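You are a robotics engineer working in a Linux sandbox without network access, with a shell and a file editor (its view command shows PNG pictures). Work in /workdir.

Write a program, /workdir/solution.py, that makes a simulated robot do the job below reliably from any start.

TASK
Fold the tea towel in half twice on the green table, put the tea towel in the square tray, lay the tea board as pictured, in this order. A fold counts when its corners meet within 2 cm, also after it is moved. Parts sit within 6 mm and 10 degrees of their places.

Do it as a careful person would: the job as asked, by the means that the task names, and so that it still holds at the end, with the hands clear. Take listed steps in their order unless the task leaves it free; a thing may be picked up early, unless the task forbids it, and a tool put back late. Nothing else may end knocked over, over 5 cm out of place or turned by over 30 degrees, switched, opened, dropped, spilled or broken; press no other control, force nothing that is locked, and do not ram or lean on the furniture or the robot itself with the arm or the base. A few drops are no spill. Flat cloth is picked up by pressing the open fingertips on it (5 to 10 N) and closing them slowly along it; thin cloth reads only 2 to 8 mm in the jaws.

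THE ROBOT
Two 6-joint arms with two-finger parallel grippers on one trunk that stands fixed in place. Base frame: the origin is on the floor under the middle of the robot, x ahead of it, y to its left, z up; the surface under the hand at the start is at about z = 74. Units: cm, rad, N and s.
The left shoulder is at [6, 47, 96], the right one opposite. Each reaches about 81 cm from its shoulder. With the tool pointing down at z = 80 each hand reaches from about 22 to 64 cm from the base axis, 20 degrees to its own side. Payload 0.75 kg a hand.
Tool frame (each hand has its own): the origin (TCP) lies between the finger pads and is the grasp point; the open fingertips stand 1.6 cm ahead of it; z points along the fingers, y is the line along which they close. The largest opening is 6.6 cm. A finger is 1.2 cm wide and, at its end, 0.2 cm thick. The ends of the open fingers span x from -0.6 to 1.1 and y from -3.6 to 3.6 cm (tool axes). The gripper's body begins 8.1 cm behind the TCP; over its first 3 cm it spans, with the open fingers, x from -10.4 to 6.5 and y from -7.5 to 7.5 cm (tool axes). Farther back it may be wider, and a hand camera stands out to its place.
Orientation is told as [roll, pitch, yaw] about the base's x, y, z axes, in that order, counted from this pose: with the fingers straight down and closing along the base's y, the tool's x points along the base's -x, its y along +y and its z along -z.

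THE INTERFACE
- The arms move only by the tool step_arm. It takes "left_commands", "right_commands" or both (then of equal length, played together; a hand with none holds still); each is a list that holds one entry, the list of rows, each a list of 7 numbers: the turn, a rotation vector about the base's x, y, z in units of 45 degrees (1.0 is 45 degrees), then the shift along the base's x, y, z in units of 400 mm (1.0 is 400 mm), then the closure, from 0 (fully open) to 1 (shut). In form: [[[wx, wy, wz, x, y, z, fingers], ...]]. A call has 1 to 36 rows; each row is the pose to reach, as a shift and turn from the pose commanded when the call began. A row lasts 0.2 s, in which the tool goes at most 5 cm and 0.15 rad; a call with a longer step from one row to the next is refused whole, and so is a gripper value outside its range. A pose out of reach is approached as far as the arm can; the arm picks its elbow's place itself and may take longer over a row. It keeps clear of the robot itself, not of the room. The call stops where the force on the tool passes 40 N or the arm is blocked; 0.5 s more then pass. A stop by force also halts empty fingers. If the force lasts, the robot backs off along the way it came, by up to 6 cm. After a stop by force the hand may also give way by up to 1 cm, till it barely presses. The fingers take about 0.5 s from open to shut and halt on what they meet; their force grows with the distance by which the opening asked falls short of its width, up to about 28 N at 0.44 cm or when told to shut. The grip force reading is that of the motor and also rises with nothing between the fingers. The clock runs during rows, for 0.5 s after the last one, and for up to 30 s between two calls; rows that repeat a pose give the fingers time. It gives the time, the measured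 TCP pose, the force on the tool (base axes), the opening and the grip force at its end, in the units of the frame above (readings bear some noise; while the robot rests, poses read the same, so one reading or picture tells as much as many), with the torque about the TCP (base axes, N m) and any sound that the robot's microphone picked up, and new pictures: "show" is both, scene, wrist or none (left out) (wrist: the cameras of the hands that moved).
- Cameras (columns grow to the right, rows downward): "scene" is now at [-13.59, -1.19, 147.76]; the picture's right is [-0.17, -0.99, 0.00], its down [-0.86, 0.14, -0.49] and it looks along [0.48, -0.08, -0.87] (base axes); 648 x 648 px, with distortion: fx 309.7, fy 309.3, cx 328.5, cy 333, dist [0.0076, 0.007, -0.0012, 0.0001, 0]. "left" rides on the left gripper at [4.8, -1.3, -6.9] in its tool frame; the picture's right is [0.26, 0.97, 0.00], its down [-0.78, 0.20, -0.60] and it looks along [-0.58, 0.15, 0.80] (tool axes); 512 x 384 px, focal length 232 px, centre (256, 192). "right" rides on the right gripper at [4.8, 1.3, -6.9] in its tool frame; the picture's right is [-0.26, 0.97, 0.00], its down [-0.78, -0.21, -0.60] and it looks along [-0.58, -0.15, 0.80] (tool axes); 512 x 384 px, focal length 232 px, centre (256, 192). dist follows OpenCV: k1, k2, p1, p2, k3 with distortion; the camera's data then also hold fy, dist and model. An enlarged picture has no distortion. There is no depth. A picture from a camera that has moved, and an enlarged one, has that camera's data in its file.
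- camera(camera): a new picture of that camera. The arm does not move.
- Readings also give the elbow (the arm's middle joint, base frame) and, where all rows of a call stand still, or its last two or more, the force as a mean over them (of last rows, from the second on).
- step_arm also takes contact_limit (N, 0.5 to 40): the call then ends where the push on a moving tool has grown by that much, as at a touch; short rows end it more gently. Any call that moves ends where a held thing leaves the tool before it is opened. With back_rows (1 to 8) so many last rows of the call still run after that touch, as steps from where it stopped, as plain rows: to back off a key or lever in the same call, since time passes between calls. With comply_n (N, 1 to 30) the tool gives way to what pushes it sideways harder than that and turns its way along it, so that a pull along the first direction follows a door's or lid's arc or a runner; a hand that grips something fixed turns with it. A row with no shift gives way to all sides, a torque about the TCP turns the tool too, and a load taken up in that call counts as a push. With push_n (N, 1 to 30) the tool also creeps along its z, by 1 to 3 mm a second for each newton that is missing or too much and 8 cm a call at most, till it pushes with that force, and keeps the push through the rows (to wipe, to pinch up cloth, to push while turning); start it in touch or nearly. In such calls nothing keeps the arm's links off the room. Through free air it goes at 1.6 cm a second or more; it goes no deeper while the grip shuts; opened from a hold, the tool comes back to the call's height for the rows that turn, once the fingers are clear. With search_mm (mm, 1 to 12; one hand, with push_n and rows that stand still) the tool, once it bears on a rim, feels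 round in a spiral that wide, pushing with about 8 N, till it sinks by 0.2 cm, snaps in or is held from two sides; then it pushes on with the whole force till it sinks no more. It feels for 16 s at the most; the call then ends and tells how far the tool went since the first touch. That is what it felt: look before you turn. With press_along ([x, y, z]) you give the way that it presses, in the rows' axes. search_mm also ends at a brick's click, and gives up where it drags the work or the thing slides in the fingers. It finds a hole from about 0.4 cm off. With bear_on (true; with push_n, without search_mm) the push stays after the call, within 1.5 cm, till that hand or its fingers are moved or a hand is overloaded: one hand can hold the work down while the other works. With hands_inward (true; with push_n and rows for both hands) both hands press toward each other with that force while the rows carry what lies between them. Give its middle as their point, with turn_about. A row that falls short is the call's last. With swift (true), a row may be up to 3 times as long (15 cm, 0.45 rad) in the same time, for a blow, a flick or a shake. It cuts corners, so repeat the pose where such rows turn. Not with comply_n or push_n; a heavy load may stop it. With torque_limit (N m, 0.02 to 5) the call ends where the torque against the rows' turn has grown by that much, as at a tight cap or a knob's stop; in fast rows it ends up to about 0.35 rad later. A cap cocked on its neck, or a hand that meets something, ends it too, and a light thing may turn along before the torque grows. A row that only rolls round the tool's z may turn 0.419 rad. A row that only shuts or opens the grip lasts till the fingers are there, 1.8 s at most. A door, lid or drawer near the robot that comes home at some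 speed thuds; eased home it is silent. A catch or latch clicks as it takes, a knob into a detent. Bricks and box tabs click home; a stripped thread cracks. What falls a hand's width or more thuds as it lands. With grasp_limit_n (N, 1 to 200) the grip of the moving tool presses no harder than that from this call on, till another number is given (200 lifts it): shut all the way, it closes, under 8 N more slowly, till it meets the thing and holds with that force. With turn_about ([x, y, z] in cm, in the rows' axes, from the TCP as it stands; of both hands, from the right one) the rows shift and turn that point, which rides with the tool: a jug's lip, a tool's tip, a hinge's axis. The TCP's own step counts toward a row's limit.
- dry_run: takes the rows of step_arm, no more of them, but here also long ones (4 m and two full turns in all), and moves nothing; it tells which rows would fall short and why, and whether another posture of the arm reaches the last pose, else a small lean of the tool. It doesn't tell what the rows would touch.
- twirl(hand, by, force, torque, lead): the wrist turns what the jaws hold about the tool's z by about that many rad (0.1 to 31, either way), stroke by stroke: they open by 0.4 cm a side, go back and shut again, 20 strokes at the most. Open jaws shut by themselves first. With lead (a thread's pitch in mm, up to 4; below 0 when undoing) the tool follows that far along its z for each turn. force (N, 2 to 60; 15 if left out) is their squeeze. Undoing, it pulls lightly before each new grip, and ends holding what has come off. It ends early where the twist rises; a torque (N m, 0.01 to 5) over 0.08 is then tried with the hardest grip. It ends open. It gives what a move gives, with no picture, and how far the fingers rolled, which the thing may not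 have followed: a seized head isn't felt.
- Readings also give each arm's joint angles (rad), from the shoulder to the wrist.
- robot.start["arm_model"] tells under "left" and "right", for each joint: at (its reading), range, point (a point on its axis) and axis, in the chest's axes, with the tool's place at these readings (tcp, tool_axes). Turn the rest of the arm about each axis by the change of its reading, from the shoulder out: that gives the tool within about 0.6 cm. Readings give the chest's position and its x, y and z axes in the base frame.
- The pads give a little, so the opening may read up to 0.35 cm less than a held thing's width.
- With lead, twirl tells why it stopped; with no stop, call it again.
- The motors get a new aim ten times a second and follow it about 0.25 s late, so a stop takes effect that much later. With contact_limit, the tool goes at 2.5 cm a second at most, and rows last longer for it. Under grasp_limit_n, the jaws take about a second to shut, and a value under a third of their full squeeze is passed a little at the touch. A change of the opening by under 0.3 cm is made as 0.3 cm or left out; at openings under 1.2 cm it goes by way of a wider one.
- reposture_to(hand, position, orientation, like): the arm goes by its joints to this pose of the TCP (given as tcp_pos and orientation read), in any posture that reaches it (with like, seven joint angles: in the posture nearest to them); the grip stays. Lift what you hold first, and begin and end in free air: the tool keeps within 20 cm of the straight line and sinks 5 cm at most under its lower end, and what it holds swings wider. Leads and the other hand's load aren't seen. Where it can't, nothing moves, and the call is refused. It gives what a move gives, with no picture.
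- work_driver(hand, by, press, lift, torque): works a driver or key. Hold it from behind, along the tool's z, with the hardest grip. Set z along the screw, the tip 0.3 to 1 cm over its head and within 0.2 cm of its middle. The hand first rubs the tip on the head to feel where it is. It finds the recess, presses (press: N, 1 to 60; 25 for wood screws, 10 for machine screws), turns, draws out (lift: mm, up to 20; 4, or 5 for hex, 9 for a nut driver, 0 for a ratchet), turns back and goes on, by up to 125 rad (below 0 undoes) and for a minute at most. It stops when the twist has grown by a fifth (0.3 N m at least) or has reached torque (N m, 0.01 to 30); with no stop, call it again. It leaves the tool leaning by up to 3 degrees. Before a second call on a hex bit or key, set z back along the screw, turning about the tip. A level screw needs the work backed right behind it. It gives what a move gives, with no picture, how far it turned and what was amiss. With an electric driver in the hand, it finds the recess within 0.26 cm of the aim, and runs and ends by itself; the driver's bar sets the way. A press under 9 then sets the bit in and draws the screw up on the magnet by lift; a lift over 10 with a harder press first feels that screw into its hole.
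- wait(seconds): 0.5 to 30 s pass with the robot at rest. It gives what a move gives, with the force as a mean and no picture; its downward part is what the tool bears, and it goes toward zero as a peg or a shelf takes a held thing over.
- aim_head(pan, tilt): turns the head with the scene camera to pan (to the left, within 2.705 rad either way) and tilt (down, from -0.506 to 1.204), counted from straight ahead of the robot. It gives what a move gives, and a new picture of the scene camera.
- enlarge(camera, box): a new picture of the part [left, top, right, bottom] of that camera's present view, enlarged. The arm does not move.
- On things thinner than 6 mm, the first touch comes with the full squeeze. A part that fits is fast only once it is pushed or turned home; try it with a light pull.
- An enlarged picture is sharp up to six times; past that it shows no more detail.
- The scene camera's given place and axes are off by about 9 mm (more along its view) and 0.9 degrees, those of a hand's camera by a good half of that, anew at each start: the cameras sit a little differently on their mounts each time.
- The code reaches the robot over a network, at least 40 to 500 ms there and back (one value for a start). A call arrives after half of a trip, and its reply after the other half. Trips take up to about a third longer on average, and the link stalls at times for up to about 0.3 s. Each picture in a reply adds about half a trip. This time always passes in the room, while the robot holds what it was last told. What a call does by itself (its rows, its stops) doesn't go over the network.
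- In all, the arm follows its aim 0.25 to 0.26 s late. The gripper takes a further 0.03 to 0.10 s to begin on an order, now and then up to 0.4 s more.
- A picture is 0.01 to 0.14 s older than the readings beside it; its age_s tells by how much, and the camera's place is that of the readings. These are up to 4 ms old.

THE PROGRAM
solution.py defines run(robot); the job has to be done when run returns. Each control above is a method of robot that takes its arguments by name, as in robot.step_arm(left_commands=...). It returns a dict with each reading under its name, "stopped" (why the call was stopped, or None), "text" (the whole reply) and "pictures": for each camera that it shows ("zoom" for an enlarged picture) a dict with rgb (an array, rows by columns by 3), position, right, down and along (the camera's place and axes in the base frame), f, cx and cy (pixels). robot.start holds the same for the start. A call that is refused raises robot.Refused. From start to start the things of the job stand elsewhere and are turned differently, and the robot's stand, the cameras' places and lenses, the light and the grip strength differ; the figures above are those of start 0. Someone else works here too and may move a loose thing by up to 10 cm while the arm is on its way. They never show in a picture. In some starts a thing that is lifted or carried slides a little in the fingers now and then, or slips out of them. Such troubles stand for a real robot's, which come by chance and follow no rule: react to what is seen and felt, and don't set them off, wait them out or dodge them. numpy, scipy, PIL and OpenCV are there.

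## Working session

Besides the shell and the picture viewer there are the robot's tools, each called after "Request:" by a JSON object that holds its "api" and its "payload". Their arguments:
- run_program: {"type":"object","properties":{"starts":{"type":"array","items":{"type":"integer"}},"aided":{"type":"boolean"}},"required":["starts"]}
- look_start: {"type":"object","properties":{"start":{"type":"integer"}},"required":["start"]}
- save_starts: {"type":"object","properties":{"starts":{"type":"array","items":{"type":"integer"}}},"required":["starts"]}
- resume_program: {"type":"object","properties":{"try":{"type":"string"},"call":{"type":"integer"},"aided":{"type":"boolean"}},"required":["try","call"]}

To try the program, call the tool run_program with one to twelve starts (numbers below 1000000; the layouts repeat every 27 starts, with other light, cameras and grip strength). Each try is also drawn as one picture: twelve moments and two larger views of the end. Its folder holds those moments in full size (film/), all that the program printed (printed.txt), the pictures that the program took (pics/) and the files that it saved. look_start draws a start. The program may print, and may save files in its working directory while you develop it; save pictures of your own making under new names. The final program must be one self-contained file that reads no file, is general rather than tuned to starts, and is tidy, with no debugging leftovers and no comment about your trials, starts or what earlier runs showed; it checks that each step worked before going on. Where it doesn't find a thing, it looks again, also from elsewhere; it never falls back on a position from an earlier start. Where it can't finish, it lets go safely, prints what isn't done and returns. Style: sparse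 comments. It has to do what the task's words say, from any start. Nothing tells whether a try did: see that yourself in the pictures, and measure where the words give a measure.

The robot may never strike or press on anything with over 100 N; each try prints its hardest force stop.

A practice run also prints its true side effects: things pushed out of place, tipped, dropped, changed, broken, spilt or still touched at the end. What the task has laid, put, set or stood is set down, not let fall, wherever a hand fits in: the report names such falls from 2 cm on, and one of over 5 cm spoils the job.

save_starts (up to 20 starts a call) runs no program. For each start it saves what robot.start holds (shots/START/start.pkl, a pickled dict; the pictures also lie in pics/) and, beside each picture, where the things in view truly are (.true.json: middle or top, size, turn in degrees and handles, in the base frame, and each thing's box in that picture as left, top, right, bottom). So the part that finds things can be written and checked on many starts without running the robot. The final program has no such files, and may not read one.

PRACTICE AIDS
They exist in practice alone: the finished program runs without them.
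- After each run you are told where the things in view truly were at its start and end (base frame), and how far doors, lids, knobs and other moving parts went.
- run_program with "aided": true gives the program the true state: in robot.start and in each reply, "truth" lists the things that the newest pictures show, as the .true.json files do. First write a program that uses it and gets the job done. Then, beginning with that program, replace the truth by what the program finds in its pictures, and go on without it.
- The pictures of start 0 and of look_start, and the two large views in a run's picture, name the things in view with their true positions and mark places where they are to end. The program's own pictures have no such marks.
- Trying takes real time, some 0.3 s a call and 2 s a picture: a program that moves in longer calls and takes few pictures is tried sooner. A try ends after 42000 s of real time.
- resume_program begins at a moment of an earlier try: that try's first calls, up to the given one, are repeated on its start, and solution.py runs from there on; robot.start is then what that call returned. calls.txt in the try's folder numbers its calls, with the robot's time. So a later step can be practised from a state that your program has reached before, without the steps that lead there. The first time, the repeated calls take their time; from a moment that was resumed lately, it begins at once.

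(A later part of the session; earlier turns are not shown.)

```bash
cd /workdir; sed -n 470,940p src/h_folder.py; cat src/i_main.py
```

```text
                return self.unpinch(3.0 * sense * AHEAD)
        return self.put_down()

    def touches(self, hand, xy, floor=TABLE):
        """The ways to press a fingertip on a point with their costs, the best first."""
        return self.grips_at(hand, xy, bearing(hand, xy), (0.0, -0.4, 0.4, -0.8, 0.8), floor=floor)

    def slide(self, grips, shifts):
        """Press fingertips on the cloth and slide each through its shifts."""
        rig = self.rig
        self.hover(grips, 0.8)
        if self.press(grips, 3.0):
            ways = {hand: rig.position(hand) + at(np.atleast_2d(shifts[hand]), 0.0) for hand in grips}
            speed = np.clip(max(np.abs(shift).max() for shift in shifts.values()) / 10, 0.5, 1.2)
            rig.move({hand: [(point, None, None) for point in way] for hand, way in ways.items()},
                     speed=speed, push_n=3.0, **PRESSING)
        self.leave(list(grips))

    def smooth(self, cloth, tried):
        """Pull the ends of a side apart that lie too near to each other; tells whether there is such a side."""
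        ends = cloth.ends.copy()
        ends[cloth.ears] = cloth.corners[cloth.ears]
        points = ends + (2.2 + 2 * np.isin(range(4), cloth.ears))[:, None] * unit(cloth.middle - ends)
        touches = [{hand: self.touches(hand, point)[:12] for hand in HANDS} for point in points]
        plans = []
        for first, second in permutations(range(4), 2):
            slack = TOWEL - min(norm(ends[first] - ends[second]), norm(cloth.corners[first] - cloth.corners[second]) + 0.2)
            outward, side = unit(points[first] - points[second]), frozenset((first, second))
            if (first - second) % 2 == 0 or not 1.25 + 0.25 * bool(cloth.ears) < slack < tried.get(side, np.inf) - 0.3:
                continue
            for cost, grips in islice(together(touches[first]["left"], touches[second]["right"], 4.0), int(outward[1] > -0.5)):
                shifts = {hand: sense * (slack / 2 + 1.3) * outward for hand, sense in SIDE.items()}
                plans.append((0.3 * cost - slack, side, slack, grips, shifts))
            for hand in HANDS if slack > 1.5 else ():
                for cost, grip in touches[first][hand][:1]:
                    plans.append((6 + 0.3 * cost - 0.5 * (outward @ AHEAD), side, slack, {hand: grip}, {hand: min(slack + 1, 6) * outward}))
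        for _, side, slack, grips, shifts in sorted(plans, key=lambda plan: plan[0]):
            if self.effort([{hand: replace(grip, xy=grip.xy + 0.6 * shifts[hand]).pose() for hand, grip in grips.items()}], 0.8) < np.inf:
                tried[side] = slack
                self.slide(grips, shifts)
                return True
        return False

    def rub(self, cloth, ear):
        """Roll out a corner that is turned over on top, while the other hand holds the towel down."""
        corner = cloth.corners[ear]
        outward, lack = unit(corner - cloth.middle), norm(cloth.outline - corner).min()
        shift = (2 * lack + 1) * outward
        plans = []
        for hand, turned in product(HANDS, (0.0, -0.3, 0.3)):
            start, pin = corner - (2 * lack - 0.3) * outward, corner - 25 * heading(angle_of(outward) + turned)
            ways = {hand: [(cost + self.effort([{hand: replace(grip, xy=start + 0.7 * shift).pose()}], 0.8), grip)
                           for cost, grip in self.touches(hand, start)[:25]], other(hand): self.touches(other(hand), pin)[:12]}
            plans += [(cost + 3 * abs(turned), hand, grips) for cost, grips in islice(together(**ways, gap=4.0), 1) if cost < np.inf]
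        for _, hand, grips in sorted(plans, key=lambda plan: plan[0])[:1]:
            self.slide(grips, {hand: shift, other(hand): np.zeros(2)})
        return bool(plans)

    def cure(self, cloth, tried):
        """Do something against the flaws of the open towel; tells whether anything was left to try."""
        if self.smooth(cloth, tried):
            return True
        for ear in cloth.ears:
            if ear not in tried and "comb" not in tried:
                tried[ear] = 0
                if self.rub(cloth, ear):
                    return True
        if "comb" in tried or not self.comb(cloth):
            return False
        tried.clear()
        tried["comb"] = 0
        return True

    def drag(self, points, shifts):
        """Slide the whole towel by a point for each hand; tells whether the hands reach that."""
        def reachable(hand, point, way):
            ways = [(cost + self.effort([{hand: replace(grip, xy=point + shift).pose()} for shift in way], 0.8), grip)
                    for cost, grip in self.touches(hand, point)[:25]]
            return [way for way in ways if way[0] < np.inf]

        for _, grips in islice(together(*map(reachable, HANDS, points, shifts)), 1):
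            self.slide(grips, dict(zip(HANDS, shifts)))
            return True
        return False

    def swivel(self, cloth, sense):
        """Give the towel a quarter turn on the spot."""
        for share in (0.72, 0.6, 0.5):
            arms = share * (cloth.corners[[3, 1] if sense > 0 else [0, 2]] - cloth.middle)
            angles = angle_of(arms)[:, None] + sense * np.linspace(0, np.pi / 2, 6)[1:]
            if self.drag(cloth.middle + arms, norm(arms)[:, None, None] * heading(angles) - arms[:, None]):
                return True
        return False

    def comb(self, cloth):
        """Slide a hem out over the table's edge and back: the edge turns out a corner that is tucked under."""
        if not cloth.ears or min(cloth.ears) > 1 and not self.swivel(cloth, 1 if 3 in cloth.ears else -1):
            return False
        if min(cloth.ears) > 1:
            cloth = self.prepare()
        near, far = cloth.corners[:2], cloth.corners[:1:-1]
        way = min(max(x + 3.8 - self.scene.front_edge(y) for x, y in near[[k for k in cloth.ears if k < 2] or [0, 1]]), 16)
        sides = [blend(near, near[::-1], 0.15), blend(far, far[::-1], 0.15)]
        if any(self.drag(blend(*sides, part), [[-way * AHEAD]] * 2) for part in (0.25, 0.35, 0.45)):
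            cloth = self.prepare()
            far = cloth.outline[[np.argmax(cloth.outline @ [1, side]) for side in (1, -1)]]
            self.drag(far + 5 * unit(cloth.middle - far), [[(self.place[0] + 9.7 - far[:, 0].mean() + 3.5) * AHEAD]] * 2)
        return True

    def lies_flat(self, cloth, leniency):
        if cloth.area < 0.9 * TOWEL ** 2 or cloth.ears and leniency < 2:
            return False
        _, stray, lack = cloth.flaws(TOWEL, TOWEL)
        slack = TOWEL - sum(norm(points - np.roll(points, 1, 0)) for points in (cloth.ends, cloth.corners)) / 2
        return slack.max() < 1.3 * leniency and stray < 1.2 * leniency and lack < 1.3 * leniency

    def retrieve(self, cloth):
        """Take the towel back out of the tray."""
        ways = [way for part in (0.0, 0.25, 0.5) for point in blend(cloth.middle, cloth.corners, part)
                for way in self.grips_at("left", point, bearing("left", point), (0.0, -0.3, 0.3, -0.6, 0.6), floor=TRAY_FLOOR)[:1]]
        if not ways:
            raise Trouble("the towel is out of reach")
        grip = cheapest(ways)[1]
        if self.pinch({"left": grip}, 3.6):
            self.lift([{"left": grip.pose(3)}, *({"left": holding("left", blend(grip.xy, self.place, part), height, grip.yaw, grip.lean)}
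                                                 for part, height in ((0.0, 18), (0.15, 35)))])
        self.put_down()

    def spread(self):
        cloth = self.prepare()
        for _ in range(3):
            if within(self.scene.tray, TRAY_SIZE, cloth.middle):
                self.retrieve(cloth)
                cloth = self.prepare()
        if cloth.area < 0.6 * TOWEL ** 2 and self.fetch(cloth):
            cloth = self.prepare()
        for attempt in range(10):
            tried = {}
            for _ in range(7):
                if self.lies_flat(cloth, 1 + 0.1 * attempt) or not cloth.is_open or not self.cure(cloth, tried):
                    break
                cloth = self.prepare()
            if self.lies_flat(cloth, 1.35 + 0.1 * attempt):
                return cloth
            plan = self.plan_spreading(cloth, bool(cloth.ears) and "comb" in tried, 8.0 * np.clip(attempt - 1, 0, 2))
            if plan:
                self.spread_by_two(cloth, *plan)
            else:
                self.spread_by_one(cloth, attempt)
            cloth = self.prepare()
        raise Trouble("the towel could not be spread")

    def iron(self, cloth, diagonal, least, beyond):
        """Stretch a diagonal of the flat towel if it is slack by some amount; gives the towel as it then lies."""
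        slack = TOWEL * np.sqrt(2) - norm(np.subtract(*cloth.ends[diagonal]))
        for part, inset in product((0.0, 0.2, 0.35), (3, 5, 7)) if slack > least else ():
            pair = np.vstack([cloth.ends[:2], blend(cloth.ends[2:], cloth.ends[1::-1], part)])[diagonal]
            outward = unit(pair - pair[::-1])
            if self.drag(pair - inset * outward, (slack / 2 + beyond) * outward[:, None]):
                return self.prepare()
        return cloth

    # ------------------------------------------------------------ folding

    def halving(self, grips, span, strip, far, bow, tilt):
        """Lift the towel by its middle line, turn that till one hand is ahead and lay both halves down to its left."""
        near, left = other(far), left_of(heading(strip[2]))
        centre, chord = (grips[near].xy + grips[far].xy) / 2, grips[far].xy - grips[near].xy

        def step(xy, height, part, back=0.0):
            yaw = blend(angle_of(chord), strip[2], part)
            return {hand: holding(hand, xy + SIDE[hand] * SIDE[far] * span / 2 * heading(yaw), height, yaw,
                                  blend(grips[hand].lean, bow * (hand == near) * heading(yaw), part) + back * left)
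                    for hand in HANDS}

        lift = [step(centre, height, 0) for height in (3, 10, 16.5)]
        lift += [step(blend(centre, strip[:2] + 14.5 * left, part), 16.5, part) for part in (*np.linspace(0.1, 1, 10), 1, 1)]
        stroke = ((13, 14.5, 0), (3.5, 10.2, 0.2), (-1, 6.4, 0.6), (-5, 3, 1), (-6.1, 1.0, 1))
        return lift, [step(strip[:2] + y * left, height, 1, share * tilt) for y, height, share in stroke]

    def plan_halving(self, cloth, far):
        """The cost, the grips and the way of the first fold; the strip comes to lie at its place if there is room."""
        middles, across = cloth.middle_line()
        ways = {hand: self.grips_at(hand, middle + 1.9 * SIDE[hand] * across + (0.25 - 0.15 * SIDE[far]) * left_of(across),
                                    angle_of(-SIDE[far] * across), (0.0, -0.15, 0.15)) for hand, middle in zip(HANDS, middles)}
        strips = []
        for shift, slant in product(Grid((-1.5, -7.5), (6.5, 5), 1.5).xy.reshape(-1, 2), (0.0, -0.25, -0.5)):
            strip, off = np.append(self.strip + shift, slant), norm(shift) - 10 * slant
            swept = np.append(on_board(strip, np.array([0, 3.0])), slant)
            strips.append((self.crowding(swept, (TOWEL, 20)) + min(off, 2 + 0.15 * off), strip))
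        best = np.inf, None, None
        for cost, grips in islice(together(**ways), 1):
            for extra, strip in sorted(strips, key=lambda way: way[0]):
                for bow, tilt in product((0.4, 0.15, 0.0), (0.6, 0.2)) if cost + extra < best[0] else ():
                    lift, lay = self.halving(grips, TOWEL - 3.5, strip, far, bow, tilt)
                    upright = sum(0.6 - min(axes[:2, 2] @ left_of(heading(strip[2])), 0.6) for _, axes in lay[-1].values())
                    effort = self.effort(lift + lay, 3.0, 2.0) + 0.4 - bow + 1.5 * upright
                    best = cheapest([best, (cost + extra + effort, grips, (strip, far, bow, tilt))])
        return best

    def fold_once(self, cloth):
        """Fold the flat towel in half, or only slide it nearer if the hands cannot do that where it lies."""
        cost, grips, way = self.plan_halving(cloth, "right")
        if cost > 16:
            cost, grips, way = cheapest([(cost, grips, way), self.plan_halving(cloth, "left")])
        if cost == np.inf:
            return self.shift(cloth.corners, np.array([max(self.edge + TOWEL / 2 + 1, self.place[0] - 4), self.place[1]]))
        if self.pinch(grips, 3.6):
            lift, lay = self.halving(grips, self.span() + 0.6, *way)
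            if self.lift(lift) and self.follow(lay, speed=1.8):
                return self.release(HANDS, 3.0, -1.3 * left_of(heading(way[0][2])))
        return self.put_down()

    def scoop(self, hand, grip, depths):
        """The cost and the lean of a grip in which a finger lies under the border at some depths."""
        best = np.inf, grip
        for pitch, cost in SCOOP_PITCHES.items():
            if cost < best[0]:
                leant = replace(grip, pitch=pitch)
                steps = [{hand: leant.scooping(hand, depth, SCOOP_JAWS).pose()} for depth in depths]
                best = cheapest([best, (cost + self.effort(steps, SCOOP_JAWS, twist=TWIST), leant)])
        return best

    def enter(self, arches, depth):
        """Slide a finger along the table into the mouth of each arch; tells whether nothing was in the way."""
        rig = self.rig
        outside, inside = ({hand: arch.scooping(hand, way, SCOOP_JAWS) for hand, arch in arches.items()} for way in (OUTSIDE, depth))
        self.hover(outside, SCOOP_JAWS)
        if not self.press_true(outside, 3.0):
            return False
        rig.move({hand: [(at(grip.pose()[0], rig.position(hand)[2]), None, None)] for hand, grip in inside.items()},
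                 rows=7, push_n=2.0, **PRESSING)
        return self.follow([poses(inside, 0.3)], rows=2)

    def clamp(self, arches, depth, least):
        """Close the upper fingers on the lower ones; gives where they hold, if they hold at least some thickness."""
        rig = self.rig
        rig.move({hand: [(*arch.scooping(hand, depth, 0.0).pose(0.4), 0.0)] for hand, arch in arches.items()}, rows=8, grasp_limit_n=200)
        if all(least < rig.opening(hand) < 0.7 for hand in arches):
            return {hand: (rig.position(hand) + TIP * rig.axes(hand)[:, 2])[:2] for hand in arches}
        return None

    def withdraw(self, hands, width, lowest):
        """Raise the upper fingers, let the lower ones sink toward a height, and draw both back out of the cloth."""
        rig, ways = self.rig, {}
        for hand in hands:
            position, axes = rig.pose(hand)
            sink = np.clip(position[2] + TIP * axes[2, 2] - lowest, 0, 0.8)
            opened = position + (width - rig.opening(hand)) / 2 * np.sign(axes[2, 1]) * axes[:, 1] - sink * UP
            ways[hand] = [(opened + at(-back * unit(axes[:2, 2]), rise), axes, width) for back, rise in ((0, 0), (2, 0.3), (4, 1.8))]
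        rig.move({hand: way[:1] for hand, way in ways.items()}, rows=4)
        rig.move({hand: way[1:] for hand, way in ways.items()}, rows=3)
        self.leave(hands)

    def fit_turn(self, hand, grip, corners):
        """The cost and the steps of turning the end over, each changed as little as reach and room allow."""
        costs, steps = np.full(len(TURN), np.inf), TURN.copy()
        for extra, dodge in DODGES:
            poor = np.flatnonzero(costs > extra + 0.3)
            for k, pose in zip(poor, turning(hand, grip, grip.xy, corners, TURN[poor] + dodge) if len(poor) else ()):
                cost = extra + self.effort([{hand: pose}], 1.0, twist=TWIST)
                if cost < costs[k]:
                    costs[k], steps[k] = cost, TURN[k] + dodge
        return costs.max(), steps

    def pages(self, hand, corners):
        """A hand's ways to do its part in the second fold, with their costs."""
        side = SIDE[hand]
        near, far = corners[[0, 3] if hand == "left" else [1, 2]]
        inward = side * left_of(unit(near - far))
        middle, end = (xy + RIDGE_INSET * inward for xy in ((near + far) / 2, near + FLAP * unit(far - near) + HIDDEN[hand] * inward))
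        ending = np.inf, None, None
        for skew in (0.04, 0.2, 0.35, 0.5):
            cost, grip = self.scoop(hand, Grip(end, angle_of(inward) - side * skew), [DEPTH + 0.2])
            if cost + 5 * skew < ending[0]:
                turn_cost, steps = self.fit_turn(hand, grip, corners)
                ending = cheapest([ending, (cost + 5 * skew + turn_cost, grip, steps)])
        ways = []
        for skew in (0.0, 0.15, 0.3) if ending[0] < np.inf else ():
            cost, entry = self.scoop(hand, Grip(middle, angle_of(inward) + side * skew), [OUTSIDE, DEPTH + 0.2])
            for gather in (replace(entry, pitch=pitch) for pitch in (0.5, 0.57, 0.65, 0.73, 0.81, 0.9)):
                ways.append((ending[0] + cost + 6 * skew + 2 * abs(gather.pitch - 0.7) + self.effort([{hand: gather.pose()}], JAW, twist=TWIST),
                             Page(gather, entry, *ending[1:])))
        return [way for way in ways if way[0] < np.inf]

    def plan_turning(self, corners):
        """The cost of the second fold and each hand's part in it."""
        pairs = ((a + b, {"left": one, "right": two}) for (a, one), (b, two) in product(*(self.pages(hand, corners) for hand in HANDS)))
        for cost, pages in sorted(pairs, key=lambda pair: pair[0]):
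            if hand_gap(poses({hand: page.gather for hand, page in pages.items()})) > 1.5:
                left, right = (page.sweep(hand, corners) for hand, page in pages.items())
                if all(hand_gap(dict(zip(HANDS, pair))) > 1.0 for pair in (*zip(left, right), (left[2], right[3]))):
                    return cost, pages
        return np.inf, None

    def shift(self, corners, middle):
        """Slide the folded towel till it lies straight with its middle at a place; tells whether it was moved."""
        centre, along = corners.mean(0), corners[2:].mean(0) - corners[:2].mean(0)
        if norm(middle - centre) + abs(along[1]) / 2 < 0.9:
            return False
        arm, lead = max(norm(along) / 2 - 5.5, 4.0), 2 * unit(middle - centre)
        for direction in heading(np.pi + np.array([-0.3, 0.3, np.pi - 0.3] if arm > 4 else [-0.8, -1.6, 0.0])):
            points = lead + arm * np.array([direction, -direction])
            if self.drag(centre + points, (middle + points @ rz(angle_of(along))[:2, :2] - centre - points)[:, None]):
                return True
        return False

    def take_end(self, pages, corners, least):
        """Get a finger under both layers on each side and clamp the near end; gives where the hands hold, and its corners.

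        One hand holds the towel while the finger of the other runs along under its border.
        """
        arches = self.gather({hand: page.gather for hand, page in pages.items()}, 4.9)
        if not (arches and self.follow([poses(arches, 3.5)], rows=3)):
            return None
        entries = {hand: replace(page.entry, xy=arches[hand].xy) for hand, page in pages.items()}
        if not (self.enter(entries, DEPTH) and self.clamp({"left": entries["left"]}, DEPTH, least)):
            return None
        starts, ahead = {}, lengthwise(corners)
        for hand, side, thickness in (("right", [1, 2], 0.16), ("left", [0, 3], least)):
            cloth, outward = self.look(corners), SIDE[hand] * left_of(ahead)
            drift = (cloth.beyond(blend(*corners[side], 0.19), outward, 0.0) * outward
                     - cloth.beyond(corners[:2].mean(0), -ahead, -SHRINK) * ahead)
            end = pages[hand].end.moved(drift - SHRINK * ahead)
            self.rig.go(hand, *entries[hand].scooping(hand, DEPTH, SCOOP_JAWS).pose(0.3), SCOOP_JAWS, rows=4)
            self.rig.go(hand, *end.scooping(hand, DEPTH, SCOOP_JAWS).pose(0.3), speed=0.8, spin=0.06)
            held = self.clamp({hand: end}, DEPTH, thickness)
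            if not held:
                return None
            starts.update(held)
        return starts, corners + np.outer([1, 1, 0, 0], drift)

    def fold_again(self, cloth, attempt):
        """Lay the near end on the far one, or only slide the towel to its place if that makes it much easier."""
        corners = np.array([*cloth.end(-1), *cloth.end(1)[::-1]])
        cost, pages = self.plan_turning(corners)
        if cost > self.plan_turning(folded(self.strip, TOWEL))[0] + 3 * attempt and self.shift(corners, self.strip) or not pages:
            return None
        taken = self.take_end(pages, corners, 0.205 if attempt < 3 else 0.185)
        if taken:
            starts, corners = taken
            cloth, ahead = self.look(corners), lengthwise(corners)
            near, far = cloth.beyond(corners[:2].mean(0), -ahead), cloth.beyond(corners[2:].mean(0), ahead)
            if abs(near) < 1.8 and abs(far) < 2.2:
                corners += np.outer([-near, -near, far, far], ahead)
                ways = (turning(hand, page.end, starts[hand], corners, page.steps) for hand, page in pages.items())
                *steps, last = (dict(zip(HANDS, pair)) for pair in zip(*ways))
                if not (self.follow(steps, speed=1.8, spin=0.11) and self.follow([last], rows=4)):
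                    return self.put_down()
        return self.withdraw(HANDS, 2.4, TABLE + 1.5)

    # ------------------------------------------------------------ into the tray

    def carrying(self, grip, start, middle, spin, aside, stroke):
        """Lift the folded towel by its border, turn it and draw it out in the tray."""
        def step(xy, height, yaw):
            ways = [clamping(xy, height, yaw, pitch, -SCOOP_ROLL) for pitch in np.arange(*np.minimum([0.5 + 0.05 * height, 0.5 + 0.1 * height], [0.75, 1.35]), 0.05)]
            return {"left": min(ways, key=lambda pose: max(strain("left", *pose, TWIST), 0.5))}

        trailing = heading(angle_of(middle - start) + spin + aside)
        end = self.scene.tray[:2] - rz(spin)[:2, :2] @ (middle - start) + rz(grip.yaw + spin)[:2, :2] @ [1.7, -0.6]
        lift = [step(blend(start, middle, part), height, grip.yaw) for part, height in ((0.1, 3), (0.7, 10), (1.0, 21))]
        way = (stroke, stroke, stroke, 0.68 * stroke, 0.45 * stroke, 0.21 * stroke, 1.4, 0)
        heights = (21, 21, 15, 11.3, 8.5, 5.3, 3.0, 1.5)
        return lift, [step(end + back * trailing, height, grip.yaw + spin) for back, height in zip(way, heights)]

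    def plan_taking(self, corners):
        """The cost of taking the folded towel next to its corners, the left hand's grip and that of the right, which helps."""
        across = unit(corners[2] - corners[3])
        xy = corners[3] + RIDGE_INSET * across - TRAY_FLAP * left_of(across)
        scoops = ((5 * skew, self.scoop("left", Grip(xy, angle_of(across) + skew), [OUTSIDE, TRAY_DEPTH])) for skew in (0.0, 0.15, 0.3))
        cost, grip = cheapest((extra + cost, grip) for extra, (cost, grip) in scoops)
        helpers = self.grips_at("right", xy + 2.4 * heading(grip.yaw), angle_of(-across), (0.0, -0.15, 0.15), PITCHES[4:8])
        return (cost + helpers[0][0], grip, helpers[0][1]) if helpers and cost < np.inf else (np.inf, None, None)

    def plan_carrying(self, grip, corners):
        """The cost and the way of laying the folded towel in the tray."""
        across = unit(corners[2] - corners[3])
        middle = corners[3] + TOWEL / 4 * across - 6.7 * left_of(across)
        plans = []
        for spin, aside, stroke in product(np.arange(-0.3, 1.1, 0.12), (0.0, -0.3, 0.3), (18, 15, 12)):
            way = middle, spin, aside, stroke
            lift, lay = self.carrying(grip, grip.inside("left", TRAY_DEPTH), *way)
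            fit = 1.5 * np.sin(2 * (angle_of(across) + spin - self.scene.tray[2])) ** 4 + 2 * abs(aside) + 0.2 * (18 - stroke) + 0.3 * abs(spin)
            plans.append((fit + self.effort(lift + lay, 1.4, twist=TWIST), way))
        return cheapest(plans)

    def to_tray(self, cloth, attempt):
        """While the right hand holds an arch up, the left one takes all four layers; it lays them in the tray."""
        left, right = cloth.end(1)
        corners = np.array([*cloth.corners[:2], right, left])
        cost, grip, helper = self.plan_taking(corners)
        if cost > self.plan_taking(folded(self.square, TOWEL / 2))[0] + 2 * attempt and self.shift(corners, self.square) or not helper:
            return None
        cost, way = self.plan_carrying(grip, corners)
        if cost == np.inf:
            return self.porter.clear(np.where(grown(within(self.scene.tray, TRAY_SIZE, MAP.xy), 12 / MAP.step), 2, self.headroom))
        arch = self.gather({"right": helper}, 4.6)
        if not arch:
            return self.leave(["right"])
        ahead = left_of(unit(right - left))
        arches = {"left": grip.moved(((arch["right"].xy - helper.xy) @ ahead) * ahead)}
        inside = self.enter(arches, TRAY_DEPTH)
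        self.follow([poses(arch, 4)], rows=3)
        start = inside and self.clamp(arches, TRAY_DEPTH, 0.325)
        if start:
            self.rig.park(["right"])
            lift, lay = self.carrying(grip, start["left"], *way)
            if not (self.follow(lift + lay[:2], speed=2.2, spin=0.09) and self.follow(lay[2:], speed=1.8)):
                return self.put_down()
        return self.withdraw(["left"], SCOOP_JAWS, TRAY_FLOOR + 0.5)

    # ------------------------------------------------------------ all in turn

    def stage(self, cloth, leniency):
        """How far the towel is: 1 folded once, 2 folded twice, 3 in the tray; 0 if it is not folded neatly."""
        try:
            sides, stray, lack = cloth.flaws(TOWEL / 2, TOWEL / 2)
        except Trouble:
            return 0
        if stray > 1.3 * leniency or lack > 1.6 * leniency or cloth.evenness() < 0.55 / leniency:
            return 0
        if np.abs(sides - [0, TOWEL / 2, 0, TOWEL / 2]).max() < 1.6:
            return 1
        if sides.max() < 1.45 * leniency and np.abs(sides).sum() < 3.6 * leniency:
            return 2 + within(self.scene.tray, TRAY_SIZE - 13, cloth.middle)
        return 0

    def fold_and_stow(self):
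        """Do one step after the other, look after each, and begin anew where the folds are not neat."""
        for leniency in (1.0, 1.1, 1.25, 1.5):
            cloth = self.iron(self.spread(), [0, 2], 0.9, 0.4)
            self.fold_once(self.iron(cloth, [3, 1], -1.0, 1.0))
            attempts = {1: 0, 2: 0}
            while max(attempts.values()) < 6:
                cloth = self.prepare()
                stage = self.stage(cloth, leniency)
                if stage == 3:
                    return
                if not stage:
                    break
                attempts[stage] += 1
                (self.fold_again if stage == 1 else self.to_tray)(cloth, attempts[stage])
        raise Trouble("the towel could not be folded neatly and put in the tray")


# ---------------------------------------------------------------- the job

HEAD_AIMS = ((-0.08, 0.87), (-0.2, 0.92), (0.03, 0.8))


def look_round(rig):
    """Calibrate on the tea board and map the table; where that fails, again with the head turned otherwise."""
    for pan, tilt in HEAD_AIMS:
        rig.park()
        rig.aim_head(pan, tilt)
        try:
            panorama = rig.raw_panorama()
            return Scene(rig, calibrate(rig, panorama), rig.calibrated("scene", panorama))
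        except Trouble as trouble:
            failure = trouble
    raise failure


def give_up(rig):
    """Lower whatever a hand still grips till it touches, and let go."""
    for hand in HANDS:
        if rig.closure[hand] == 1:
            rig.go(hand, at(rig.position(hand), TABLE + 2.5), contact_limit=15)
            rig.go(hand, opening=min(JAW, rig.opening(hand) + 2), rows=3)


def run(robot):
    rig = Rig(robot)
    undone = ["fold the towel twice and put it in the tray", "lay the tea board"]
    try:
        scene = look_round(rig)
        porter = Porter(rig, scene)
        for step in (Folder(rig, scene, porter).fold_and_stow, porter.lay_board):
            step()
            undone.pop(0)
    except (Trouble, robot.Refused) as trouble:
        print(f"Not done: {'; '.join(undone)} ({trouble}).")
        give_up(rig)
    rig.park()
```

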